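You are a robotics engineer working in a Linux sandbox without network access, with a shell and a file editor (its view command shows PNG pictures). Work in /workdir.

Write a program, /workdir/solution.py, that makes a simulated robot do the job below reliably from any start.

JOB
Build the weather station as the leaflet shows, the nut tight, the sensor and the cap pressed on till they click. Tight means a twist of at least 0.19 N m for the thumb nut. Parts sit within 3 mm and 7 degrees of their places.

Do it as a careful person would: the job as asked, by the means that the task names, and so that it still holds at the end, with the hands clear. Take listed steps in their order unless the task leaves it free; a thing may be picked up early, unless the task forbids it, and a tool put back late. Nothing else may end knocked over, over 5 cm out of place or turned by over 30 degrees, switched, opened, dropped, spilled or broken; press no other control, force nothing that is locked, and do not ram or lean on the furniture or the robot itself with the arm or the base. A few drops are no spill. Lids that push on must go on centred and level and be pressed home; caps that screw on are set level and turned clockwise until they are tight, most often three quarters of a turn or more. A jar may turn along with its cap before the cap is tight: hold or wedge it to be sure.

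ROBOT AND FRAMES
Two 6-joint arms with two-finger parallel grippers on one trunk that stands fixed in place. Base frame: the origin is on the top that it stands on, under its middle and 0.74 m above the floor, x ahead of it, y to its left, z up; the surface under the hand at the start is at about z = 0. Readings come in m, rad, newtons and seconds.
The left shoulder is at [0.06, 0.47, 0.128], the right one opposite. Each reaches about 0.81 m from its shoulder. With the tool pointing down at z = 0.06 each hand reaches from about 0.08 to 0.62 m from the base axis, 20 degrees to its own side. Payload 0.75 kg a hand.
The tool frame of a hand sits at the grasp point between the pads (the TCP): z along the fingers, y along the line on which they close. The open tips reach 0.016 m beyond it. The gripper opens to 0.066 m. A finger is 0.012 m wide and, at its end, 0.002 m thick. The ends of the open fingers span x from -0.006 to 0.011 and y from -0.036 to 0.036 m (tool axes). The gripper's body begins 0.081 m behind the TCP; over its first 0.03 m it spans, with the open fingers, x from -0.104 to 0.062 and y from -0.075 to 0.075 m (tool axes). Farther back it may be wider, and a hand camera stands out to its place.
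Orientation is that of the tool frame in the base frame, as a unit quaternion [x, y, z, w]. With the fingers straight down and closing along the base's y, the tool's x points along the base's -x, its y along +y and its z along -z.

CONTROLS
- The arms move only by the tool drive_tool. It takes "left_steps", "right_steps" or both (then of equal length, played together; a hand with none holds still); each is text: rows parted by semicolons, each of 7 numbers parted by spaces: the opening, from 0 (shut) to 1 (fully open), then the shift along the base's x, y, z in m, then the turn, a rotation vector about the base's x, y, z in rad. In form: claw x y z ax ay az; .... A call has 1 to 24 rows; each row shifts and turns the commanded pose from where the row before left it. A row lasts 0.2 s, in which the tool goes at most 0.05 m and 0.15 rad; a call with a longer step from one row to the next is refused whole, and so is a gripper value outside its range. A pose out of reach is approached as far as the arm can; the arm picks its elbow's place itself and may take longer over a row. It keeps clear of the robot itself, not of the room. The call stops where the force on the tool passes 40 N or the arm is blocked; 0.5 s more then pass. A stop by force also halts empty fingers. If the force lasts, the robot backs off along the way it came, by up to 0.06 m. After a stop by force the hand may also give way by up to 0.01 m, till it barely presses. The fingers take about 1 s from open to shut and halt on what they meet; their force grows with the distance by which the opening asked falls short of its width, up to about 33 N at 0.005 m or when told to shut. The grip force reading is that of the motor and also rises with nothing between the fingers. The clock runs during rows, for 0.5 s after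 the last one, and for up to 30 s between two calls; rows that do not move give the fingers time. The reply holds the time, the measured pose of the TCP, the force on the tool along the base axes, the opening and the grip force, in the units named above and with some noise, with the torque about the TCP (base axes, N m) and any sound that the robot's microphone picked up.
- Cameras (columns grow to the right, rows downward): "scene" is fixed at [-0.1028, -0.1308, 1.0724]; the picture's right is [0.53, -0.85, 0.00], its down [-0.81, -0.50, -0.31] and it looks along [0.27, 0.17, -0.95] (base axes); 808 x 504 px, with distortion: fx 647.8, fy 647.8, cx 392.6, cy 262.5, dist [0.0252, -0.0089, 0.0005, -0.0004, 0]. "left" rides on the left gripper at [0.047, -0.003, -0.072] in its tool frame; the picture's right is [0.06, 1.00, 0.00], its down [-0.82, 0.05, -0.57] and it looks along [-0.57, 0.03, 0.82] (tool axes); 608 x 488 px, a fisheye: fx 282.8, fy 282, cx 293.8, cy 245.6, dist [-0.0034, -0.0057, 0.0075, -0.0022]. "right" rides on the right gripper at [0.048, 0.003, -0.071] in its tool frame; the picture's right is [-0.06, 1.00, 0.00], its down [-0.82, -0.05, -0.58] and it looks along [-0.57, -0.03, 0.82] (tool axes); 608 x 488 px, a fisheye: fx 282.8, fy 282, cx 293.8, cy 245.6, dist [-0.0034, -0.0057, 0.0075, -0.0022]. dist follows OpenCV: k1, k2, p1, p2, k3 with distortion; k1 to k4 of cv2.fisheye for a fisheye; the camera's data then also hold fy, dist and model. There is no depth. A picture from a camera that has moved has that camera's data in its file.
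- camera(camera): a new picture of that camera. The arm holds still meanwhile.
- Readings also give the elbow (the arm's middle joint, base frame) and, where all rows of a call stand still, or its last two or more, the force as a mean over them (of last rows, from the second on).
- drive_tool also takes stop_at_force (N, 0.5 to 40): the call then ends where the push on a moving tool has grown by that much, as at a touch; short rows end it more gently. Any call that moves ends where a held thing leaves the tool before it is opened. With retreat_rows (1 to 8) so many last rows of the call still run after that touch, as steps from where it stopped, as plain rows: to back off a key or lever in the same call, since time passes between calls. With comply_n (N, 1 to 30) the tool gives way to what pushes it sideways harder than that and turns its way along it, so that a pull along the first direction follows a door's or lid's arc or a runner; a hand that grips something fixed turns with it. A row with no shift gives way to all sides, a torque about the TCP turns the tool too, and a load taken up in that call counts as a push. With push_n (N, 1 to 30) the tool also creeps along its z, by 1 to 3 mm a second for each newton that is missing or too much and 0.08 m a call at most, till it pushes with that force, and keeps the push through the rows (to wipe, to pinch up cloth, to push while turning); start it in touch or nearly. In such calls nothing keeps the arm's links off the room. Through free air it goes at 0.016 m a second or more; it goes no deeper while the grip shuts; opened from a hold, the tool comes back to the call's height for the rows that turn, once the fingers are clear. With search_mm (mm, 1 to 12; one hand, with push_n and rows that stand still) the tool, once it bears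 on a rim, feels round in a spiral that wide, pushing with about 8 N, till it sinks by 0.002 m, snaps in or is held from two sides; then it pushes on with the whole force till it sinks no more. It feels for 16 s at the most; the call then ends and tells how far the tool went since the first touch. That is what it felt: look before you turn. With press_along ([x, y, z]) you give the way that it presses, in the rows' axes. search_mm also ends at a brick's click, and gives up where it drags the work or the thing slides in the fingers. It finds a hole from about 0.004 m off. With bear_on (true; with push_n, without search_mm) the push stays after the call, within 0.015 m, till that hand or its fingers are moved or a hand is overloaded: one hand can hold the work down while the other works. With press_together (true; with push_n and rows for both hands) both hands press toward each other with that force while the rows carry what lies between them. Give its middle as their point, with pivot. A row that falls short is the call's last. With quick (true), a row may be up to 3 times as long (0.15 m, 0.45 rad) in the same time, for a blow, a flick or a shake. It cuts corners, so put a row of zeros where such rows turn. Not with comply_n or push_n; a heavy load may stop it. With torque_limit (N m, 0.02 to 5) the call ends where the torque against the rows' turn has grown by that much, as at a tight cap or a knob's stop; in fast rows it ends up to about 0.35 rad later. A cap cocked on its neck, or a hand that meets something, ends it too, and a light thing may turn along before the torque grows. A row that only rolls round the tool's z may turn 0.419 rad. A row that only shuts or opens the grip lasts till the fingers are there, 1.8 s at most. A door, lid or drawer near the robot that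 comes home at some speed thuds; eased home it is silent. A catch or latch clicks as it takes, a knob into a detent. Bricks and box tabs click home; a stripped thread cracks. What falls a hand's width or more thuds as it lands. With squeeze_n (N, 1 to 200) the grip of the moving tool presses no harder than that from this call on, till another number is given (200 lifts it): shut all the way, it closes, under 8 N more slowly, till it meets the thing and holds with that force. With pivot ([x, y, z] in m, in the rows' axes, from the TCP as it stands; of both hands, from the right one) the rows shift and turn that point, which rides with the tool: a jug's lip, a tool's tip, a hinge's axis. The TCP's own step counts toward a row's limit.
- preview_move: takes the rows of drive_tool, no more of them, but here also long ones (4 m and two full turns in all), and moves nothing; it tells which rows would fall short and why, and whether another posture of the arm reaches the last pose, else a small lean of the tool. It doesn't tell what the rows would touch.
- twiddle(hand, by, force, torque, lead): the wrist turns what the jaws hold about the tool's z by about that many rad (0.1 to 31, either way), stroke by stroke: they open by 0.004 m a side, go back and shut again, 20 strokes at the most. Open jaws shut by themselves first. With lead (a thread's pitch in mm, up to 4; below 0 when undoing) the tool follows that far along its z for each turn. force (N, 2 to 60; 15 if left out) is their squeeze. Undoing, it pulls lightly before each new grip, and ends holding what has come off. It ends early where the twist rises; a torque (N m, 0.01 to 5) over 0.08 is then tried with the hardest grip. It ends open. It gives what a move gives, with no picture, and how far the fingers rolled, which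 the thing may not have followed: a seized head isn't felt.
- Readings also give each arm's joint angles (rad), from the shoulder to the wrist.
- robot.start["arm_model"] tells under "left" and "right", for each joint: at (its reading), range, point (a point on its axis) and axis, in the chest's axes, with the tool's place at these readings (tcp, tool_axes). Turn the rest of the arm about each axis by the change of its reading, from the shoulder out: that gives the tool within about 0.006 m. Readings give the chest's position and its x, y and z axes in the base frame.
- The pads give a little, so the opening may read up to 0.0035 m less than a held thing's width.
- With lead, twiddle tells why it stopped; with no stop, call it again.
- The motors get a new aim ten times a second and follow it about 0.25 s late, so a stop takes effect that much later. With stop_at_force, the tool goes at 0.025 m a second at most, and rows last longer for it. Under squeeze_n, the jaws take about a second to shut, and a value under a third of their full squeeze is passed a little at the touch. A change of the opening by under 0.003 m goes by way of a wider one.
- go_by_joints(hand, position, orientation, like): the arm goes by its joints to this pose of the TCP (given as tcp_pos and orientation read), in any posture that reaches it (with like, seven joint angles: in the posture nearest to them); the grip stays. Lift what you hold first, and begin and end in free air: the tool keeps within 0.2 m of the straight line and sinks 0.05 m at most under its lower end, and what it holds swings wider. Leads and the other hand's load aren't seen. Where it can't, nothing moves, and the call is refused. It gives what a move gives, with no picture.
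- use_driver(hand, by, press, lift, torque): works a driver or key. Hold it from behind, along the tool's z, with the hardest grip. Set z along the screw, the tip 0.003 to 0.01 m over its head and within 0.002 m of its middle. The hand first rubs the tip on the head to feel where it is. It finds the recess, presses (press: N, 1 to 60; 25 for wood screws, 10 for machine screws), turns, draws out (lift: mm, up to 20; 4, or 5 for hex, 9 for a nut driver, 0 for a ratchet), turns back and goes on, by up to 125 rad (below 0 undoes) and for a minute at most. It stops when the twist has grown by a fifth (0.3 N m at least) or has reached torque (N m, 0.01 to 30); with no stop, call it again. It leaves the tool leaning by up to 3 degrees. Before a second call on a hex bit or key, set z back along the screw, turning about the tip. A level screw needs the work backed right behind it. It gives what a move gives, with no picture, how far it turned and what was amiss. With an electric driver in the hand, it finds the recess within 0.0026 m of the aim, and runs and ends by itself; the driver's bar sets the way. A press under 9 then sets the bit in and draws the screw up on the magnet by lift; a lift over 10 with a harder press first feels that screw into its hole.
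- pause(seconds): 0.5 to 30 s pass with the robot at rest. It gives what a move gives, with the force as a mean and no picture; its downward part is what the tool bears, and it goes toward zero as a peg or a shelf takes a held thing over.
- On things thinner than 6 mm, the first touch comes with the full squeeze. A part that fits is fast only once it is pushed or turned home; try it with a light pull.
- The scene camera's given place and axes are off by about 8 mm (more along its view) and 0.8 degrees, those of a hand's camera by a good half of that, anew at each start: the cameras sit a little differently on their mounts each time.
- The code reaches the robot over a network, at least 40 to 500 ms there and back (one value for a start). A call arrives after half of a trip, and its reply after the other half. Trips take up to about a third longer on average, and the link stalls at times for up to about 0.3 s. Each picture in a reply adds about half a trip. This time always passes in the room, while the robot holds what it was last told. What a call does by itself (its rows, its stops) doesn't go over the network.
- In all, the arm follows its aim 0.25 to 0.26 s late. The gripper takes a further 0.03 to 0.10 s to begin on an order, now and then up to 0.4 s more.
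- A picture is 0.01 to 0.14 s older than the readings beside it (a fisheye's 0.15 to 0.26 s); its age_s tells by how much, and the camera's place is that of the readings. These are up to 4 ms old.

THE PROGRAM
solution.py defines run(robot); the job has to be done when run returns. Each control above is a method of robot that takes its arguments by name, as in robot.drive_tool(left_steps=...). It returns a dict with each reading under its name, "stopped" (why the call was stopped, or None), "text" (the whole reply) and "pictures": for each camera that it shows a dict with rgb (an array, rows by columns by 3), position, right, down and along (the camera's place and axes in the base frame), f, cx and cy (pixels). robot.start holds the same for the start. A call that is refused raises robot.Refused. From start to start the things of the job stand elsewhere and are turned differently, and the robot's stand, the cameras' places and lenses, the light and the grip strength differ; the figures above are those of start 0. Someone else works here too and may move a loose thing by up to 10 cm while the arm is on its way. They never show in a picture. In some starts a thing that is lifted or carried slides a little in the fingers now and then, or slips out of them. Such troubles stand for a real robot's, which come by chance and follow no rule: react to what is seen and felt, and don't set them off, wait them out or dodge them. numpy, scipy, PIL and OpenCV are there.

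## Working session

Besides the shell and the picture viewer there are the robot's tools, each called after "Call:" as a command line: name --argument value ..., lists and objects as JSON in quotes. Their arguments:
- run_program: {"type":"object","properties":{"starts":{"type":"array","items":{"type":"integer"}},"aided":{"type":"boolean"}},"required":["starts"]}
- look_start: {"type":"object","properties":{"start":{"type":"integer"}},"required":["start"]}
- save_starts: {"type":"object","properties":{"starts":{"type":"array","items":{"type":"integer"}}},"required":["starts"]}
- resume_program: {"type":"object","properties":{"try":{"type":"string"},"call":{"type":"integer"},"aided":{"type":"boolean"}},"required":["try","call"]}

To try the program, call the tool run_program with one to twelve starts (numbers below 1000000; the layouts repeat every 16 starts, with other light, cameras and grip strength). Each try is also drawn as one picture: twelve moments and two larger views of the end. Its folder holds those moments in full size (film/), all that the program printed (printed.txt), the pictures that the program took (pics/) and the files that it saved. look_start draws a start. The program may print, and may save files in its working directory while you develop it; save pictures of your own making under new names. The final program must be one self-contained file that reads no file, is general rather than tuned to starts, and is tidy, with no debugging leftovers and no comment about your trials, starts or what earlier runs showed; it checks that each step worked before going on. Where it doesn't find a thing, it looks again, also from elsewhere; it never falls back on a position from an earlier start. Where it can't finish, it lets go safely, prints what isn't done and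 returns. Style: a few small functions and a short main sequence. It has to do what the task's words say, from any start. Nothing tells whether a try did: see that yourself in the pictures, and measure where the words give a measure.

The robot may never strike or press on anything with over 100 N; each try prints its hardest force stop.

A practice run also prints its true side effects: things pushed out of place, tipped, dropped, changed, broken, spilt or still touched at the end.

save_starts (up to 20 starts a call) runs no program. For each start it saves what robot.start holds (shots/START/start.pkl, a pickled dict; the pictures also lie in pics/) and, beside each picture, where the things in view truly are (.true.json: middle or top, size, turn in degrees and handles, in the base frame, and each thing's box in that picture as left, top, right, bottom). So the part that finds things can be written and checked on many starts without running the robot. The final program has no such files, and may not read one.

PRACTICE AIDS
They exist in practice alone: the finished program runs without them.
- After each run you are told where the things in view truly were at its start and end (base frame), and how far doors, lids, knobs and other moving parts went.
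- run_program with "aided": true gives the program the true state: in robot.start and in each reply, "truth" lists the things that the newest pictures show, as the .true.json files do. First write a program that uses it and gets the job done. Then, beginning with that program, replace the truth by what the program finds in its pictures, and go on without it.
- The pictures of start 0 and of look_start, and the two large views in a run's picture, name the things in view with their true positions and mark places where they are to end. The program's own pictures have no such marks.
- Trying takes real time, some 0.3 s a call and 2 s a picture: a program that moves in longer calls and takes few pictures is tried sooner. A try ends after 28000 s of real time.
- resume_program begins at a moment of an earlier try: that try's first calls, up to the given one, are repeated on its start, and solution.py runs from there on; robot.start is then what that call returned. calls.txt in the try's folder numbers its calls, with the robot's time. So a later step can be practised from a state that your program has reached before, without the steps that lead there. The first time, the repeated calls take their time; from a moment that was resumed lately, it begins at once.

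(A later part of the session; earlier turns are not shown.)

View /workdir/v/a.png

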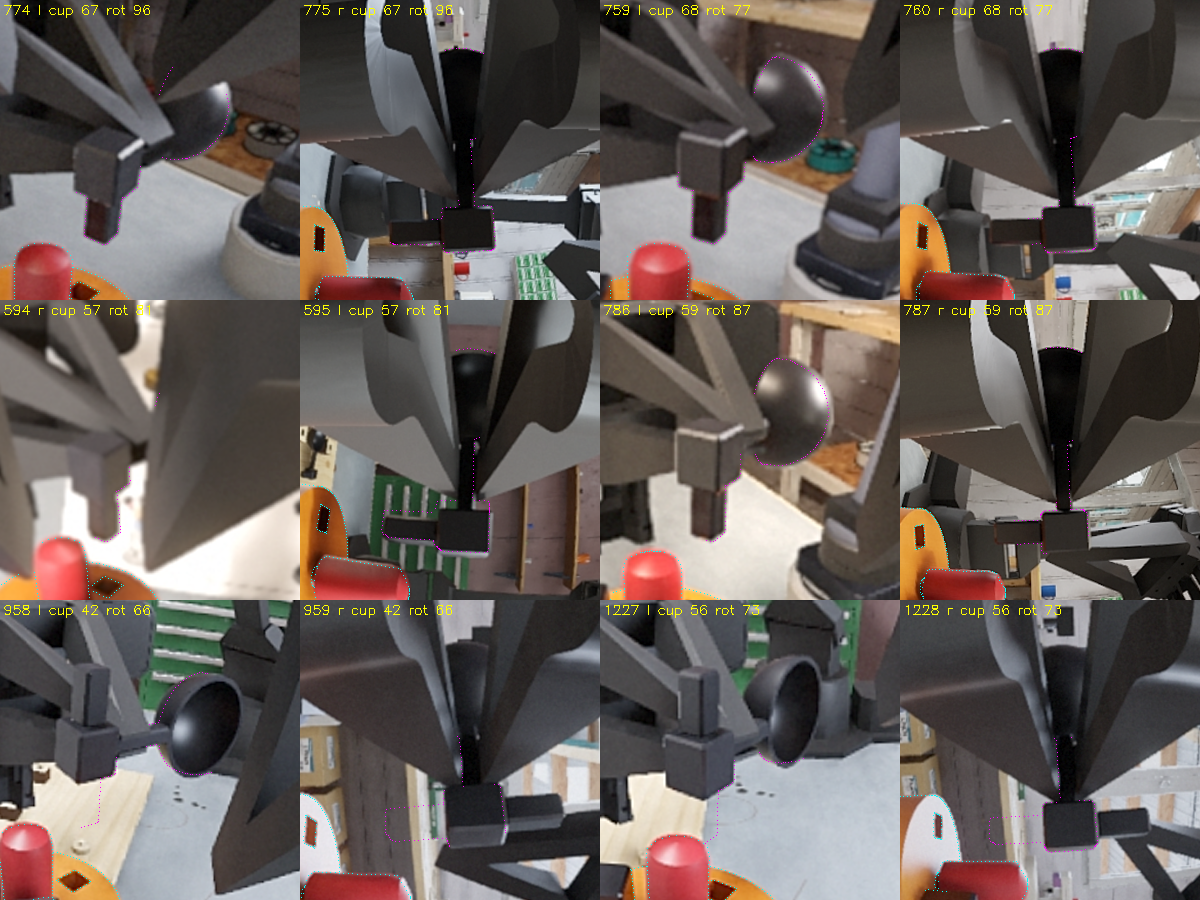

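```bash
cd /workdir && wc -l src/*.py && cat build.sh && cat src/40_fit.py src/42_find.py
```

```text
   153 src/10_geometry.py
   166 src/20_views.py
   136 src/30_shapes.py
   153 src/40_fit.py
   168 src/42_find.py
    74 src/45_space.py
   213 src/50_arm.py
   131 src/55_look.py
   200 src/60_grasp.py
   245 src/70_build.py
    90 src/80_steps.py
     9 src/90_main.py
    52 src/dev.py
    46 src/e1.py
    34 src/e10.py
    11 src/e11.py
    36 src/e2.py
    15 src/e3.py
    22 src/e4.py
    39 src/e5.py
    14 src/e6.py
     9 src/e7.py
    13 src/e8.py
    17 src/e9.py
    14 src/f.py
    23 src/kin.py
    35 src/x_base.py
  2118 total
#!/bin/bash
cd /workdir
if [ "$1" = final ]; then cat src/[0-9][0-9]_*.py | grep -v '#dev$' > solution.py
else cat src/[0-9][0-9]_*.py src/dev.py src/$1.py > solution.py; fi
python -m pyflakes solution.py 2>/dev/null | grep -i undefined; python -m py_compile solution.py; wc -l solution.py


# ---------------------------------------------------------------- fitting outlines

BRIGHT = np.ones(3) / 3
SHADES = {"white": [BRIGHT, -0.6 * BRIGHT], "metal": [BRIGHT, -BRIGHT], "crease": [BRIGHT, -BRIGHT],
          "black": [-BRIGHT], "grey": [-BRIGHT], "hole": [-BRIGHT],
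          "green": [(-1.1, 1, -0.3)], "red": [(1, -1.3, 0)], "orange": [(1, -0.3, -0.9)], "blue": [(-1.2, 0, 1)],
          "yellow": [(0.5, 0.5, -1.1), BRIGHT / 2], "wood": [(0.9, 0.3, -1)]}


def hidden(view, points, bodies, own=None):
    """Which points lie behind another piece, or before one of their own piece's colour."""
    result = np.zeros(len(points), bool)
    for body in bodies:
        into = inverse(body.pose)
        eye, local = apply(into, view.camera[:3, 3]), apply(into, points)
        for solid in body.shape:
            if solid is not own:
                result |= solid.entered(eye, local) < (1e9 if own and solid.colour == own.colour else 1)
    return result


def visible_outline(view, body, bodies):
    """For each traced piece: its visible outline points, their normals, edges, a pixel's size and the edges' pixels."""
    eye = view.camera[:3, 3]
    for solid in body.shape:
        if solid.traced:
            points, outward, along = solid.outline(apply(inverse(body.pose), eye))
            points, outward, along = apply(body.pose, points), outward @ body.pose[:3, :3].T, along @ body.pose[:3, :3].T
            pixel = length(points - eye) / view.focal
            probe = points + (1.5 * outward + 5 * unit(eye - points)) * pixel[:, None]
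            keep = view.shows(view.pixels(points)) & ~hidden(view, probe, bodies + view.hands, solid)
            size = np.minimum(length(np.cross(along, unit(points - eye))) / pixel, 6)
            if keep.any():
                yield solid, points[keep], outward[keep], along[keep], pixel[keep], size[keep]


def edges_across(view, colour, points, outward, along, pixel, reach):
    """Along each point's normal, by half pixels: where the colour ends, in pixels outward, and how sharply, or 0."""
    steps = np.arange(-reach - 1, reach + 1.1, 0.5)
    line = points[:, None] + outward[:, None] * (pixel[:, None] * steps)[..., None]
    colours = np.mean([sample(view.rgb, view.pixels(line + along[:, None] * s)) for s in (-0.3, 0.3)], axis=0)
    colours = cv2.GaussianBlur(colours, (5, 1), 1.1)
    drop = np.max((colours[:, :-2] - colours[:, 2:]) @ np.transpose(SHADES[colour]), axis=2)
    before, peak, after = drop[:, :-2], drop[:, 1:-1], drop[:, 2:]
    fine = np.clip(0.25 * (before - after) / np.minimum(before - 2 * peak + after, -1e-6), -0.25, 0.25)
    return steps[2:-2] + fine, peak * (peak >= np.maximum(np.maximum(before, after), 0))


def clearness(sharpness):
    return np.clip((sharpness - 2) / 6, 0, 1)


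def best_shift(views, body, bodies, spread):
    """The shift of the body that puts most of its outline on edges in each of the views."""
    stride = max(0.8 * MM, spread.max() / 5)
    shifts = np.stack(np.meshgrid(*[np.arange(-n, n + 1) * stride for n in np.ceil(2.5 * spread / stride)]), axis=-1).reshape(-1, 3)
    odds = length(shifts / spread)
    shifts, scores = shifts[odds < 3], -0.02 * len(views) * odds[odds < 3] ** 2
    for view in views:
        votes, total = 0, 20
        for solid, points, outward, along, pixel, size in visible_outline(view, body, bodies):
            reach = int(length(shifts).max() / pixel.min()) + 2
            sharpness = edges_across(view, solid.colour, points, outward, along, pixel, reach)[1]
            worth = clearness(sharpness) + 0.5 * clearness(sharpness / 4)
            worth = sum(cv2.dilate(worth, np.ones((1, 2 * round(k * stride / pixel.mean()) + 1))) for k in (1, 2)) / 2
            index = np.rint(shifts @ (2 * outward.T / pixel)).astype(int) + 2 * reach
            votes, total = votes + worth[np.arange(len(points)), index] @ size, total + size.sum()
        scores += votes / total
    return shifts[np.argmax(scores)]


def outline_misses(view, body, bodies, reach):
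    """Per outline point: its miss in pixels, the edge's clearness, its length and its slopes for a step of the body."""
    rows = [np.zeros((0, 9))]
    for solid, points, outward, along, pixel, size in visible_outline(view, body, bodies):
        span = np.clip(round(reach / pixel.mean()), 2, 25)
        misses, sharpness = edges_across(view, solid.colour, points, outward, along, pixel, span)
        best = np.arange(len(points)), np.argmax(np.sqrt(sharpness) * np.exp(-0.7 * (misses / span) ** 2), axis=1)
        slopes = np.hstack([outward, np.cross(points - body.pose[:3, 3], outward)]) / pixel[:, None]
        rows.append(np.column_stack([misses[best], clearness(sharpness[best]), size, slopes]))
    rows = np.vstack(rows)
    return rows[:, 0], rows[:, 1], rows[:, 2], rows[:, 3:]


def best_spin(views, body, bodies, span):
    """The body's pose, spun about its z by up to span degrees, that puts most of its outline on edges."""
    def score(frame):
        body.pose = frame
        miss, clear, size = map(np.concatenate, zip(*(outline_misses(view, body, bodies, 1.5 * MM)[:3] for view in views)))
        return size @ (clear / (1 + (miss / 2) ** 2) - 0.4)

    return max([body.pose @ turned(angle * DEG * Z) for angle in range(-span, span + 1, 3)], key=score)


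def fit(views, spreads, others=(), reach=None, play=MM):
    """Moves bodies till their outlines lie on the pictures' edges, and notes how much of each does.

    spreads gives for each body how far off its pose may be, along and about the base's axes.
    Edges are sought within reach, else by a vote. Each camera but the last may give way by about play.
    """
    bodies = list(spreads)
    priors, cameras = [body.pose for body in bodies], [view.camera for view in views]
    plays = [[play if view is not views[-1] else 1e-6] * 3 for view in views]
    stiffness = np.concatenate([*spreads.values(), *plays]) ** -2.0
    for body in () if reach else bodies:
        body.pose = shifted(body.pose, best_shift(views, body, bodies + list(others), spreads[body][:3]))
    for span in np.r_[np.geomspace(reach or 2 * MM, 0.8 * MM, 5), 0.6 * MM, 0.6 * MM]:
        strayed = [step_between(prior, body.pose) for prior, body in zip(priors, bodies)]
        strayed += [view.camera[:3, 3] - camera[:3, 3] for camera, view in zip(cameras, views)]
        system, pull = np.diag(stiffness), -stiffness * np.concatenate(strayed)
        for b, body in enumerate(bodies):
            body.tally = np.zeros((2, len(views)))
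            for v, view in enumerate(views):
                miss, clear, size, slopes = outline_misses(view, body, bodies + list(others), span)
                scale = max(0.8, 0.5 * span * view.focal / length(body.pose[:3, 3] - view.camera[:3, 3]))
                slopes = np.hstack([slopes, -slopes[:, :3]])
                weighted = slopes.T * (0.3 * clear * size / (1 + (miss / scale) ** 2) ** 2 / scale)
                index = np.r_[6 * b + np.arange(6), 6 * len(bodies) + 3 * v + np.arange(3)]
                system[np.ix_(index, index)] += weighted @ slopes
                pull[index] += weighted @ miss
                body.tally[:, v] = np.sum(size * clear * (abs(miss) < 1.2)), size.sum()
            body.match = body.tally[0].sum() / max(body.tally[1].sum(), 15)
            body.seen = body.tally[1].sum()
        change = np.linalg.solve(system, pull)
        for body, step in zip(bodies, change[:6 * len(bodies)].reshape(-1, 6)):
            body.pose = stepped(body.pose, step)
        for view, step in zip(views, change[6 * len(bodies):].reshape(-1, 3)):
            view.camera = shifted(view.camera, step)


def seek(views, body, spread, others, pivot=None):
    """Fits the body. Unless it matches well, it tries a wider range, and turns about the pivot's z, and keeps the best."""
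    prior, cameras, scores = body.pose, [view.camera for view in views], {}

    def fit_from(widening, angle):
        body.pose = pivot @ turned(angle * DEG * Z) @ inverse(pivot) @ prior if angle else prior
        for view, camera in zip(views, cameras):
            view.camera = camera
        fit(views, {body: widening * spread}, others)
        return body.match - 0.02 * widening - 0.002 * abs(angle)

    for start in [(1, 0), (3, 0)] + [(1, sign * angle) for angle in (8, 16, 26, 36) for sign in (1, -1) if pivot is not None]:
        scores[start] = fit_from(*start)
        if scores[start] > 0.76:
            return
    fit_from(*max(scores, key=scores.get))


def spread(across, up, lean, spin):
    """How far off a pose may be, in mm and degrees."""
    return np.array([across * MM, across * MM, up * MM, lean * DEG, lean * DEG, spin * DEG])


# ---------------------------------------------------------------- finding things on the table

CELL = 1.6 * MM
TABLE_GRID = np.stack(np.meshgrid(np.arange(-0.18, 0.74, CELL), np.arange(-0.58, 0.58, CELL), indexing="ij"), axis=-1)
PAINT = {"table": (170, 170, 170), "metal": (165, 165, 165), "white": (222, 217, 217), "crease": (222, 217, 217), "grey": (110, 110, 110),
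         "black": (40, 40, 40), "hole": (60, 50, 45), "green": (75, 150, 95), "yellow": (205, 170, 80),
         "blue": (70, 120, 205), "red": (195, 65, 65), "orange": (230, 145, 70), "wood": (220, 200, 165)}
HUES = np.float32([[0.33, 0.33, 0.33], [1.6, -1.6, 0], [0.6, 0.6, -1.2]])
UPRIGHT, ON_FACE, ON_SIDE, UPSIDE_DOWN = (turn(np.array(v) * DEG) for v in ([0, 0, 0], [90, 0, 0], [0, 90, 0], [180, 0, 0]))


def rests(axes, yaws=(0,)):
    return [turn(yaw * DEG * Z) @ axes for yaw in yaws]


ALL_ROUND = range(0, 360, 30)
RESTS = {"board": rests(UPRIGHT, range(-108, -71, 3)),
         "foot": rests(UPRIGHT, range(0, 360, 20)),
         "louvre": rests(UPRIGHT),
         "roof": rests(UPRIGHT),
         "hub": rests(UPRIGHT, range(0, 120, 20)),
         "cup": rests(turn(-10.5 * DEG * Y) @ ON_FACE, range(0, 360, 12)),
         "bearing": rests(UPRIGHT),
         "nut": rests(UPRIGHT),
         "cap": rests(UPRIGHT) + rests(ON_FACE, ALL_ROUND),
         "sensor": rests(UPRIGHT, range(0, 180, 30)) + rests(ON_FACE, ALL_ROUND)}
PARTS = {"foot": 1, "louvre": 4, "roof": 1, "hub": 1, "cup": 3, "bearing": 1, "nut": 1, "cap": 1, "sensor": 1}
TALL = ("post", "stand", "leaflet")
BOARD_TOP = 11 * MM
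NOWHERE = pose([9, 9, 0])


def in_hues(image):
    return cv2.GaussianBlur((np.float32(image) - np.float32(PAINT["table"])) @ HUES.T, (0, 0), 0.7)


def table_maps(views, things):
    """The table seen from above, made of the three best views of each place: their median, and the darkest, without glints."""
    layers = np.full((3, *TABLE_GRID.shape[:2], 3), PAINT["table"], np.uint8)
    worths, size = np.zeros(layers.shape[:3], np.float32), TABLE_GRID.shape[1::-1]
    coarse = cv2.resize(TABLE_GRID, (size[0] // 5, size[1] // 5))
    coarse = np.dstack([coarse, 13 * MM + BOARD_TOP * on_board(coarse, things, 12 * MM)])
    for view in views:
        pixels, ways = cv2.resize(np.float32(view.pixels(coarse)), size), view.camera[:3, 3] - coarse
        seen = sample(view.open_area([thing for thing in things if thing.kind in TALL], 4), pixels)
        worth, colours = cv2.resize(np.float32(ways[..., 2] / length(ways) ** 1.5), size) * seen, sample(view.rgb, pixels)
        ground = np.median(colours[worth >= 0.5 * worth.max()][::9], axis=0)
        colours = cv2.transform(colours, np.diag(PAINT["table"] / np.maximum(ground, 30)))
        cells = np.nonzero(worth > worths.min(axis=0))
        slot = worths[:, *cells].argmin(axis=0)
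        layers[slot, *cells], worths[slot, *cells] = colours[cells], worth[cells]
    best = np.take_along_axis(layers, worths.argmax(axis=0)[None, ..., None], axis=0)
    layers = np.float32(np.sort(np.where((worths > 0.6 * worths.max(axis=0))[..., None], layers, best), axis=0))
    wood = on_board(TABLE_GRID, things)
    if wood.any():
        layers[:, wood] *= PAINT["table"] / np.median(layers[1, wood], axis=0)
    return [in_hues(layers[1]), in_hues(layers[0])]


def on_board(points, things, margin=0.0):
    result = np.zeros(points.shape[:-1], bool)
    for board in of_kind(things, "board"):
        result |= np.all(abs((points[..., :2] - board.pose[:2, 3]) @ board.pose[:2, :2]) < np.array([0.12, 0.075]) + margin, axis=-1)
    return result


def of_kind(things, *kinds):
    return [thing for thing in things if thing.kind in kinds]


def without(things, *bodies):
    return [thing for thing in things if thing not in bodies]


def lost(things):
    return [thing for thing in things if thing.pose is NOWHERE]


def top_view(body):
    """How the body looks in the table's map, and the cell of its origin in that picture."""
    corners = body.corners()[:, :2] / CELL
    rim = 4 + 0.04 * body.radius / CELL
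    low, high = np.floor(corners.min(axis=0) - rim).astype(int), np.ceil(corners.max(axis=0) + rim).astype(int)
    image = np.full((*(high - low) * 4, 3), PAINT["table"], np.uint8)
    for solid in sorted(body.shape, key=lambda solid: apply(body.pose, solid.corners)[:, 2].max()):
        points = (apply(body.pose, solid.corners)[:, :2] / CELL - low) * 4 + 1.5
        cv2.fillConvexPoly(image, cv2.convexHull(points[:, ::-1].round().astype(np.int32)), PAINT[solid.colour])
    return in_hues(cv2.resize(image, None, fx=0.25, fy=0.25, interpolation=cv2.INTER_AREA)), -low


def likely_poses(chart, kind):
    """Poses at which the map looks like a thing of this kind, each with its score."""
    for axes in RESTS[kind]:
        template, origin = top_view(Body(kind, pose(axes=axes)))
        size, evened = template.shape[1::-1], 0.3 if kind == "board" else 0.9
        template -= evened * template.mean(axis=(0, 1))
        mean, square = (cv2.blur(image, size, anchor=(0, 0)) for image in (chart, chart * chart))
        power, chart_power = np.mean(template ** 2) * 3, (square - evened * (2 - evened) * mean * mean) @ np.ones(3, np.float32)
        score = cv2.matchTemplate(chart, template, cv2.TM_CCORR) / np.prod(size)
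        score /= np.sqrt(power * (chart_power + 0.25 * power))[:len(score), :score.shape[1]]
        for _ in range(PARTS.get(kind, 1) + 3):
            _, best, _, cell = cv2.minMaxLoc(score)
            cv2.circle(score, cell, min(size) // 2, 0, -1)
            yield best, pose([*TABLE_GRID[tuple(origin + cell[::-1])], 0], axes)


def best_views(views, body, things, count):
    middle = body.middle()
    clear = [view for view in views if view.shows(view.pixels(middle), 12) and not hidden(view, middle[None], view.hands + things)[0]]
    return sorted(clear, key=lambda view: length(view.camera[:3, 3] - middle) - 0.5 * view.camera[2, 3])[:count]


def resting(kind, frame, things):
    """The pose of a thing of this kind at this place, set down on the table or the board."""
    body = Body(kind, frame)
    return shifted(frame, (BOARD_TOP * on_board(body.middle(), things) - body.corners()[:, 2].min()) * Z)


def clashes(body, things):
    return any(length((thing.middle() - body.middle())[:2]) < 0.7 * max(thing.shape[0].radius, body.shape[0].radius)
               for thing in of_kind(things, *PARTS))


def refit(views, body, others):
    """Fits the body, near its pose, in the views that show it best, and tells how well it matches."""
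    near = [thing for thing in others if length(thing.middle() - body.middle()) < 0.2]
    flat = body.kind in ("board", "foot")
    fit(best_views(views, body, near, 8 if flat else 5), {body: spread(6, 5, 0.5 if flat else 12, 15)}, near,
        reach=(14 if body.kind == "board" else 7) * MM, play=0.3 * MM)
    return body.match


def find(views, charts, body, others):
    """Tries the places where the maps look most like the lost body till its outline fits."""
    peaks = sorted((peak for chart in charts for peak in likely_poses(chart, body.kind)), key=lambda peak: -peak[0])
    tried = [(0.55, NOWHERE)]
    for _, frame in peaks:
        body.pose = resting(body.kind, frame, others)
        if len(tried) < 30 and tried[-1][0] < 0.75 and not clashes(body, others):
            tried.append((refit(views, body, others), body.pose))
    body.match, body.pose = max(tried, key=lambda entry: entry[0])


def take_stock(views, things):
    """Keeps the parts that are still where they were, and looks for the others."""
    for part in without(of_kind(things, *PARTS), *lost(things)):
        if refit(views, part, without(things, part)) < 0.55:
            part.pose = NOWHERE
    for kinds in (["board"], PARTS):
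        if sought := lost(of_kind(things, *kinds)):
            charts = table_maps(views, things)
            for body in sought:
                find(views, charts, body, without(things, body))


def find_leaflet(points):
    """The leaflet is the sloping plane that most points over the table lie on."""
    points = points[(abs(points[:, 2] - 0.16) < 0.12) & (length(points[:, :2] - [0.45, 0]) < 0.5)]
    normals = np.array([turn(yaw * DEG * Z) @ turn(-LEAFLET_LEAN * X) @ -Y for yaw in range(-180, 180, 2)])
    counts = np.array([np.histogram(points @ normal, 100, (-1, 1))[0] for normal in normals])
    best, depth = np.unravel_index(counts.argmax(), counts.shape)
    guess = np.array([*-normals[best, :2], 0.02 * depth - 0.99]) / normals[best, 2]
    slopes, lying = plane_through(points, np.geomspace(0.04, 0.005, 6), guess)
    axes = turn((bearing_of(slopes) - np.pi / 2) * Z)
    middle = np.quantile(points[lying] @ axes[:, 0], [0.002, 0.998]).mean()
    return Body("leaflet", pose(axes @ [middle, -slopes[2] / length(slopes[:2]), 0], axes))
```

```bash
cd /workdir && cat src/10_geometry.py src/20_views.py src/30_shapes.py
```

```text
"""Builds the weather station of the leaflet with two soft arms and their hand cameras.

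The arms first calibrate themselves from their own pictures. Every part is then found by fitting
its outline to pictures, and is picked, measured in the hand, steered to its place and checked.
Poses are 4 x 4 matrices in the base frame. Lengths are in m, those of the shapes in mm.
"""
import collections
import functools
import itertools

import cv2
import numpy as np
from scipy.spatial import ConvexHull
from scipy.spatial.distance import cdist
from scipy.spatial.transform import Rotation

MM = 0.001
DEG = np.pi / 180
X, Y, Z = np.eye(3)
DICE = np.random.default_rng(0)


class Trouble(Exception):
    """A step did not work as planned."""


# ---------------------------------------------------------------- poses

def pose(position=(0, 0, 0), axes=np.eye(3)):
    result = np.eye(4)
    result[:3, :3], result[:3, 3] = axes, position
    return result


def turn(vector):
    return cv2.Rodrigues(np.asarray(vector, float))[0]


def turned(vector):
    return pose(axes=turn(vector))


def inverse(frame):
    return pose(-frame[:3, :3].T @ frame[:3, 3], frame[:3, :3].T)


def apply(frame, points):
    return points @ frame[:3, :3].T + frame[:3, 3]


def shifted(frame, shift):
    return pose(frame[:3, 3] + shift, frame[:3, :3])


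def stepped(frame, step):
    """The frame shifted by step[:3] and turned about its own origin by step[3:]."""
    return pose(frame[:3, 3] + step[:3], turn(step[3:]) @ frame[:3, :3])


def step_between(start, end):
    rotation = Rotation.from_matrix(end[:3, :3] @ start[:3, :3].T)
    return np.concatenate([end[:3, 3] - start[:3, 3], rotation.as_rotvec()])


def length(vectors):
    return np.sqrt(np.sum(np.square(vectors), axis=-1))


def unit(vectors):
    return vectors / np.maximum(length(vectors), 1e-12)[..., None]


def heading(angle):
    return np.array([np.cos(angle), np.sin(angle), 0])


def bearing_of(vector):
    return np.arctan2(vector[1], vector[0])


def wrapped(angle, period=2 * np.pi):
    return (angle + period / 2) % period - period / 2


def angle_between(a, b):
    return np.arccos(np.clip(a @ b, -1, 1))


# ---------------------------------------------------------------- arm kinematics

SIDE = {"left": 1, "right": -1}
UPPER_ARM, FOREARM, HAND = np.array([0.05955, 0, 0.3]), 0.3, 0.19974
JOINT_RANGE = np.array([[-3.0, -1.7, 0.42, -2.9, 0.22, -3.0], [3.0, 1.15, 3.0, 2.9, 2.12, 3.0]])
CAMERA_MOUNT = {"left": pose([0.0474, -0.0029, -0.071], turn([-0.49064, -0.46182, 1.45901])),
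                "right": pose([0.0474, 0.0029, -0.071], turn([-0.46856, -0.49797, 1.57385]))}


def shoulder(hand):
    return np.array([0.06, 0.47 * SIDE[hand], 0.128])


def chain(hand, q):
    """The tool's pose as the motors read it, and a point and the axis of each joint."""
    upper = turn(q[0] * Z) @ turn(q[1] * Y)
    lower = upper @ turn((q[2] - np.pi / 2) * Y) @ turn(q[3] * X)
    tool = lower @ turn((q[4] + np.pi / 2) * Y) @ turn(q[5] * Z)
    root = shoulder(hand)
    elbow = root + upper @ UPPER_ARM
    wrist = elbow + lower[:, 0] * FOREARM
    return (pose(wrist + tool[:, 2] * HAND, tool), np.array([root, root, elbow, wrist, wrist, wrist]),
            np.array([Z, upper[:, 1], upper[:, 1], lower[:, 0], lower[:, 1], tool[:, 2]]))


def joints_for(hand, tool):
    """The joint angles at which the motors read this pose; out of reach, the elbow comes out straight."""
    wrist = tool[:3, 3] - tool[:3, 2] * HAND - shoulder(hand)
    upper, crook = length(UPPER_ARM), np.arctan2(UPPER_ARM[0], UPPER_ARM[2])
    bend = np.arccos(np.clip((wrist @ wrist - upper ** 2 - FOREARM ** 2) / (2 * upper * FOREARM), -1, 1))
    lean = np.arctan2(length(wrist[:2]), wrist[2]) - np.arctan2(FOREARM * np.sin(bend), upper + FOREARM * np.cos(bend))
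    m = (turn(bearing_of(wrist) * Z) @ turn((lean + bend - np.pi / 2) * Y)).T @ tool[:3, :3]
    return np.array([bearing_of(wrist), lean - crook, bend + crook, np.arctan2(m[1, 2], -m[2, 2]),
                     np.arccos(np.clip(m[0, 2], -1, 1)), np.arctan2(m[0, 1], -m[0, 0])])


def weight_torques(tool, points, axes):
    """The torques of the arm's own weight about its joints."""
    middles = [(points[1] + points[2]) / 2, (points[2] + points[3]) / 2, points[3] + tool[:3, :3] @ [-0.015, 0, 0.09]]
    levers = np.array(middles)[:, None] - points
    borne = np.arange(6) < np.array([[2], [3], [6]])
    return 7.8 * np.sum(borne * (axes[:, 1] * levers[..., 0] - axes[:, 0] * levers[..., 1]), axis=0)


class ArmModel:
    """Where a hand and its camera truly are: errors of the stand, joints, camera mount and flex."""
    SPREAD = np.array([8, 8, 8, 10, 10, 1, 15, 15, 15, 60, 40, 40, 5, 5, 5, 7, 7, 7, 0.01, 1, 2, 5, 5, 5]) * 1e-3

    def __init__(self, hand):
        self.hand, self.errors = hand, np.zeros(24)

    def tool(self, q):
        e = self.errors
        true_q = q + e[6:12] + e[18:] * weight_torques(*chain(self.hand, q))
        stand = pose(shoulder(self.hand))
        return stepped(stand, e[:6]) @ inverse(stand) @ chain(self.hand, true_q)[0]

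    def mount(self):
        return stepped(CAMERA_MOUNT[self.hand], self.errors[12:18])

    def joints(self, tool, rounds=3):
        q = nominal = joints_for(self.hand, tool)
        for _ in range(rounds):
            q = q + wrapped(nominal - joints_for(self.hand, self.tool(q)))
        return q


# ---------------------------------------------------------------- pictures

class View:
    """A hand camera's picture, with the joint angles and the finger gap at which it was taken."""

    def __init__(self, picture, model, q, gap):
        self.lens, self.model, self.q, self.gap = picture, model, q, gap
        self.rgb, self.focal = picture["rgb"], picture["f"]
        self.locate()

    def locate(self):
        self.tool = self.model.tool(self.q)
        self.camera = self.tool @ self.model.mount()
        self.hands = [fingers(self.tool, self.gap)]

    def stretch(self, angle):
        k, square = self.lens["dist"], angle * angle
        return 1 + square * (k[0] + square * (k[1] + square * (k[2] + square * k[3])))

    def pixels(self, points):
        x, y, z = np.moveaxis(apply(inverse(self.camera), points), -1, 0)
        radius = np.maximum(np.hypot(x, y), 1e-9)
        angle = np.minimum(np.arctan2(radius, z), 1.5)
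        scale = angle * self.stretch(angle) / radius
        return np.stack([self.lens["cx"] + self.focal * scale * x, self.lens["cy"] + self.lens["fy"] * scale * y], -1)

    def rays(self, pixels):
        """Unit rays in the camera's axes."""
        flat = (pixels - [self.lens["cx"], self.lens["cy"]]) / [self.focal, self.lens["fy"]]
        angle = length(flat)
        for _ in range(4):
            angle = length(flat) / self.stretch(angle)
        return np.column_stack([unit(flat) * np.sin(angle)[:, None], np.cos(angle)])

    def shows(self, pixels, rim=6):
        size = np.array(self.rgb.shape[1::-1])
        inside = np.all((pixels > rim) & (pixels < size - 1 - rim), axis=-1)
        return inside & (length(pixels - [self.lens["cx"], self.lens["cy"]]) < 1.07 * self.focal - rim)

    def open_area(self, bodies, rim):
        """The part of the picture that neither the lens's rim, the fingers nor these bodies cover."""
        area = cv2.circle(np.zeros(self.rgb.shape[:2], np.uint8), (round(self.lens["cx"]), round(self.lens["cy"])),
                          round(1.07 * self.focal), 1, -1)
        for body in self.hands + bodies:
            for solid in body.shape:
                pixels = self.pixels(apply(body.pose, solid.edges[:, 0]))
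                pixels = pixels[length(pixels - [self.lens["cx"], self.lens["cy"]]) < 1.4 * self.focal]
                if len(pixels):
                    cv2.fillConvexPoly(area, cv2.convexHull(pixels.round().astype(np.int32)), 0)
        return cv2.erode(area, np.ones((2 * rim + 1, 2 * rim + 1)))


def sample(image, pixels):
    return cv2.remap(image, pixels.astype(np.float32), None, cv2.INTER_LINEAR, borderMode=cv2.BORDER_CONSTANT)


# ---------------------------------------------------------------- calibration

def features(view):
    finder = cv2.SIFT_create(1200, contrastThreshold=0.02, enable_precise_upscale=True)
    points, marks = finder.detectAndCompute(cv2.cvtColor(view.rgb, cv2.COLOR_RGB2GRAY), view.open_area([], 22))
    return (view.rays(np.array([p.pt for p in points])), np.array([p.size for p in points]),
            np.sqrt(marks / marks.sum(axis=1, keepdims=True)))


def match_views(views):
    """For features seen twice: the numbers of both views, both rays, and how unsharp they are."""
    found = [features(view) for view in views]
    matches = []
    for i, j in itertools.combinations(range(len(views)), 2):
        likeness = found[i][2] @ found[j][2].T
        a, b = np.arange(len(likeness)), likeness.argmax(axis=1)
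        best, mutual = likeness[a, b], likeness.argmax(axis=0)[b] == a
        likeness[a, b] = 0
        keep = mutual & (1 - best < 0.6 * (1 - likeness.max(axis=1)))
        u, v, size = found[i][0][a[keep]], found[j][0][b[keep]], found[i][1][a[keep]] + found[j][1][b[keep]]
        if len(u) >= 15:
            agree = cv2.findEssentialMat(u[:, :2] / u[:, 2:], v[:, :2] / v[:, 2:], np.eye(3), cv2.RANSAC, 0.99, 0.006, 100)[1]
            if agree is not None and agree.sum() >= 12:
                matches += [(i, j, u[k], v[k], np.hypot(1, size[k] / 12)) for k in np.flatnonzero(agree)]
    return [np.array(column) for column in zip(*matches)]


def match_rays(views, matches):
    """For each match, in the base frame: the way between both cameras, both rays and the first camera's place."""
    i, j, u, v, _ = matches
    cameras = np.array([view.camera for view in views])
    a, b = np.einsum("nij,nj->ni", cameras[i, :3, :3], u), np.einsum("nij,nj->ni", cameras[j, :3, :3], v)
    return cameras[j, :3, 3] - cameras[i, :3, 3], a, b, cameras[i, :3, 3]


def match_misses(views, matches):
    """The angles by which matched rays miss each other, and their slopes for a step of either camera."""
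    (base, a, b, _), blur = match_rays(views, matches), matches[4]
    across_a, across_b, normal = np.cross(base, a), np.cross(b, base), np.cross(a, b)
    scale = np.sqrt(length(across_a) ** 2 + length(across_b) ** 2 + 1e-6)[:, None]
    miss = np.sum(base * normal, axis=1, keepdims=True) / scale
    by_shift = normal - miss * (np.cross(a, across_a) - np.cross(b, across_b)) / scale
    weight = 1 / (scale * blur[:, None])
    return (miss[:, 0] / blur, np.hstack([-by_shift, np.cross(a, across_b)]) * weight,
            np.hstack([by_shift, np.cross(b, across_a)]) * weight)


def camera_slopes(view, models):
    """How the view's camera moves with each error of the arm models."""
    slopes = np.zeros((6, len(models), 24))
    for k in range(24):
        view.model.errors[k] += 1e-5
        moved = view.model.tool(view.q) @ view.model.mount()
        view.model.errors[k] -= 1e-5
        slopes[:, models.index(view.model), k] = step_between(view.camera, moved) / 1e-5
    return slopes.reshape(6, -1)


def calibrate(models, views, matches):
    """Sets the arm models so that the rays of matched features meet."""
    stiffness = np.tile(ArmModel.SPREAD, len(models)) ** -2
    for scale in np.r_[np.geomspace(0.05, 0.002, 12), [0.002] * 4]:
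        miss, by_first, by_second = match_misses(views, matches)
        slopes = np.zeros((len(miss), len(stiffness)))
        for k, view in enumerate(views):
            own = camera_slopes(view, models)
            slopes[matches[0] == k] += by_first[matches[0] == k] @ own
            slopes[matches[1] == k] += by_second[matches[1] == k] @ own
        weighted = slopes.T * (0.1 / scale ** 2 / (1 + (miss / scale) ** 2) ** 2)
        errors = np.concatenate([model.errors for model in models])
        errors -= np.linalg.solve(weighted @ slopes + np.diag(stiffness), weighted @ miss + stiffness * errors)
        for model, part in zip(models, errors.reshape(-1, 24)):
            model.errors = part
        for view in views:
            view.locate()
    return np.median(abs(miss))


def landmarks(views, matches):
    """The points at which matched rays meet."""
    base, a, b, eyes = match_rays(views, matches)
    normal = np.cross(a, b)
    depth = np.sum(np.cross(base, b) * unit(normal), axis=1) / np.maximum(length(normal), 0.01)
    sure = (length(normal) > 0.12) & (abs(np.sum(base * unit(normal), axis=1)) < MM) & (depth > 0) & (depth < 0.7)
    return (eyes + a * depth[:, None])[sure]


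def plane_through(points, widths, slopes):
    """The plane z = slopes . (x, y, 1) that most points lie on, narrowed down from a first guess."""
    terms = np.column_stack([points[:, :2], np.ones(len(points))])
    crowd = np.sum(cdist(points, points[::len(points) // 500 + 1]) < 0.02, axis=1) + 1
    for width in widths:
        miss = points[:, 2] - terms @ slopes
        weighted = terms.T / (1 + (miss / width) ** 2) ** 2 / np.sqrt(crowd)
        slopes = slopes + np.linalg.solve(weighted @ terms + 0.01 * np.eye(3), weighted @ miss)
    return slopes, abs(points[:, 2] - terms @ slopes) < 2 * widths[-1]


def level(models, views, points):
    """Sets both stands so that the table, the lowest layer of points near z = 0, lies at z = 0."""
    points = points[abs(points[:, 2] + 2 * MM) < 9 * MM]
    slopes, _ = plane_through(points, np.geomspace(3, 0.6, 12) * MM, np.quantile(points[:, 2], 0.25) * Z)
    table = pose(slopes[2] * Z, turn([slopes[1], -slopes[0], 0]))
    for model in models:
        stand = pose(shoulder(model.hand))
        model.errors[:6] = step_between(stand, inverse(table) @ stepped(stand, model.errors[:6]))
    for view in views:
        view.locate()


# ---------------------------------------------------------------- shapes

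class Solid:
    """A convex piece of one colour, with points along its edges. Only traced pieces are fitted."""

    def __init__(self, colour, corners, traced=True):
        self.colour, self.traced, self.corners = colour, traced, np.array(corners, float) * MM
        self.middle = self.corners.mean(axis=0)
        self.radius = length(self.corners - self.middle).max()
        hull = ConvexHull(self.corners)
        self.planes, self.bulky = np.unique(hull.equations.round(7), axis=0), hull.volume > 0.1 * MM * hull.area
        rows = []
        for face, k in itertools.product(range(len(hull.simplices)), range(3)):
            other = hull.neighbors[face, k]
            normals = hull.equations[[face, other], :3]
            if face < other and normals[0] @ normals[1] < 0.99999:
                a, b = self.corners[np.delete(hull.simplices[face], k)]
                count = max(1, round(length(b - a) / max(1.2 * MM, self.radius / 25)))
                rows += [(a + (b - a) * (i + 0.5) / count, (b - a) / count, *normals) for i in range(count)]
        self.edges = np.array(rows)

    def distance(self, points):
        return np.max(points @ self.planes[:, :3].T + self.planes[:, 3], axis=1)

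    def outline(self, eye):
        """Points of the outline seen from eye, their outward normals and the edge each stands for."""
        facing = np.einsum("nij,nj->ni", self.edges[:, 2:], eye - self.edges[:, 0])
        points, along, first, second = np.moveaxis(self.edges[facing.prod(axis=1) < 0], 1, 0)
        outward = unit(np.cross(along, points - eye))
        return points, outward * np.sign(np.sum(outward * (points - self.middle), axis=1))[:, None], along

    def entered(self, eye, points):
        """The share of the way from eye to each point at which the ray enters, or infinity."""
        ways, share = points - eye, np.full(len(points), np.inf)
        near = length(np.cross(unit(ways), self.middle - eye)) < self.radius
        if near.any():
            rate = ways[near] @ self.planes[:, :3].T
            cut = -(self.planes[:, :3] @ eye + self.planes[:, 3]) / (rate + 1e-15)
            enter, leave = np.where(rate < 0, cut, 0).max(axis=1), np.where(rate >= 0, cut, np.inf).min(axis=1)
            share[near] = np.where(enter < leave, enter, np.inf)
        return share


class Body:
    """A thing of a known shape at a pose, and how well it matched the pictures when it was last fitted."""

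    def __init__(self, kind, frame, shape=None):
        self.kind, self.pose, self.shape = kind, frame, shape or SHAPES[kind]
        self.radius = max(length(solid.corners).max() for solid in self.shape)
        self.match, self.seen = 0.0, 0

    def corners(self):
        return apply(self.pose, np.vstack([solid.corners for solid in self.shape]))

    def middle(self):
        return apply(self.pose, self.shape[0].middle)

    def distance(self, points):
        local = apply(inverse(self.pose), points)
        return np.min([solid.distance(local) for solid in self.shape if solid.bulky], axis=0)

    def balls(self):
        return np.array([[*solid.middle, solid.radius] for solid in self.shape])

    def take_on(self, part, seat):
        """Makes the part, at this pose in the body's own axes, a piece of the body."""
        added = [Solid(solid.colour, apply(seat, solid.corners) / MM, solid.traced) for solid in part.shape]
        self.__init__(self.kind, self.pose, self.shape + added)


def lathe(*rings, sides=48):
    """Corners of a round piece from (radius, height) pairs."""
    return np.array([r * heading(a) + z * Z for r, z in rings for a in np.arange(sides) * 2 * np.pi / sides])


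def box(xs, ys, zs, bevel=0.0):
    corners = np.array(list(itertools.product(xs, ys, zs)), float)
    inward = np.sign(corners.mean(axis=0) - corners) * bevel
    return np.vstack([corners + inward * (1 - axis) for axis in (X, Y, Z)]) if bevel else corners


def spun(corners, vector):
    return corners @ turn(vector).T


def disc(colour, radius, height):
    return Solid(colour, lathe((radius, height), (radius, height + 0.02), sides=16 + int(radius)))


@functools.cache
def finger_shapes(half):
    finger = np.vstack([box((-1.7, 8.5), (0, 2), (15.3,)), box((-26, 23), (6, 28), (-46, -60))]) + [0, half, 0]
    root = box((-26, 23), (half + 6, 78), (-46, -97))
    return [Solid("black", corners * [1, side, 1], False) for corners in (finger, root) for side in (1, -1)]


def fingers(tool, gap):
    return Body("fingers", tool, finger_shapes(round(gap / MM) / 2))


BOWL = spun(lathe(*[(16.2 * np.cos(a), -16.2 * np.sin(a)) for a in np.linspace(0, 1.45, 7)], sides=28), -90 * DEG * X)
BLOCKS = [(-94, 42), (-16, 42), (62, 42)]
LEAFLET_LEAN = 27 * DEG
SHAPES = {
    "foot": [Solid("grey", lathe((48, 2.7), (48, 11), (47, 12), sides=60)), Solid("white", lathe((28, 12), (28, 17.6))),
             Solid("black", box((-7.7, 7.7), (-23.65, -14.15), (17.6, 25))),
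             Solid("metal", lathe((6.4, 17.6), (6.4, 47.5), sides=16)), Solid("metal", lathe((3.9, 47.5), (3.9, 135), sides=16)),
             Solid("metal", lathe((2.9, 135), (2.9, 169), (1, 172), sides=16))],
    "sensor": [Solid("green", box((-7, 7), (-4.4, 4.4), (5.5, 20), 1)), Solid("yellow", box((-4.4, 4.4), (-1.45, 1.45), (0, 5.5)))],
    "louvre": [Solid("white", lathe((28, 0), (28, 8.5), (7, 13))), Solid("white", lathe((6.5, 8), (6.5, 16), sides=16), False),
               disc("hole", 4.2, 16), disc("crease", 28, 8.5)],
    "roof": [Solid("blue", lathe((28, 0), (28, 8.4), (18.8, 16))), disc("hole", 4.2, 16)],
    "nut": [Solid("yellow", lathe((12.7, 4.5), (12.7, 14), sides=32)), Solid("yellow", lathe((8, 0), (8, 4.5), sides=16), False),
            disc("hole", 4.35, 14)],
    "bearing": [Solid("metal", lathe((10.8, 0), (10.8, 7), sides=32)), disc("red", 8.85, 7), disc("metal", 5.5, 7.02)],
    "hub": [Solid("orange", lathe((26, 0), (26, 21))), disc("hole", 3.15, 21),
            *[Solid("hole", spun(box((13.4, 20.6), (-3.6, 3.6), (21, 21.02)), k * 120 * DEG * Z)) for k in range(3)]],
    "cap": [Solid("red", lathe((6.7, 0), (6.7, 21), (1.7, 24), sides=24))],
    "cup": [Solid("black", BOWL + [43.2, 2.2, 0]), Solid("black", box((-6, 6), (-6, 6), (-6.8, 6.7), 0.6)),
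            Solid("black", box((-3.3, 3.3), (-3.3, 3.3), (-21.4, 0), 0.5)), Solid("black", box((0, 29), (-2.5, 2.5), (-2.1, 2.1)))],
    "board": [Solid("wood", box((-120, 120), (-75, 75), (0, 11))), Solid("wood", box((-102, -86), (-43, -33), (11, 19)), False),
              *[Solid("wood", box((x - 9, x + 9), (y - 9, y + 9), (11, 27)), False) for x, y in BLOCKS],
              *[Solid("hole", box((x - 3.7, x + 3.7), (y - 3.7, y + 3.7), (27, 27.02))) for x, y in BLOCKS]],
    "leaflet": [Solid("white", spun(box((-210, 210), (0, 3), (0, 297)), -LEAFLET_LEAN * X)),
                Solid("table", np.vstack([box((-205, 205), (15, 193), (0,)), box((-205, 205), (140, 193), (250,))]), False)],
    "post": [Solid("black", lathe((56, 0), (56, 25), sides=16), False),
             *[Solid("black", lathe((25, z), (25, z + 200), sides=12), False) for z in (0, 200, 400)]],
    "stand": [Solid("black", lathe((110, 0), (110, 12), sides=16), False), Solid("black", box((-200, 0), (-60, 60), (0, 45)), False),
              Solid("black", lathe((72, 0), (72, 70), (55, 150), sides=12), False)],
    "barred": [Solid("table", box((-200, 107), (-74, 74), (-50, 99), 16), False),
               Solid("table", lathe((97, 0), (110, 35), (110, 65), (97, 100), (70, 135), sides=24), False)],
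    "unseen": [Solid("table", box((80, 380), (-60, 180), (0, 172)), False), Solid("table", box((-150, 600), (-550, 550), (0, 35)), False),
               Solid("table", np.vstack([box((330, 700), (-330, 420), (0,)), box((465, 700), (-330, 420), (265,))]), False)],
}
```

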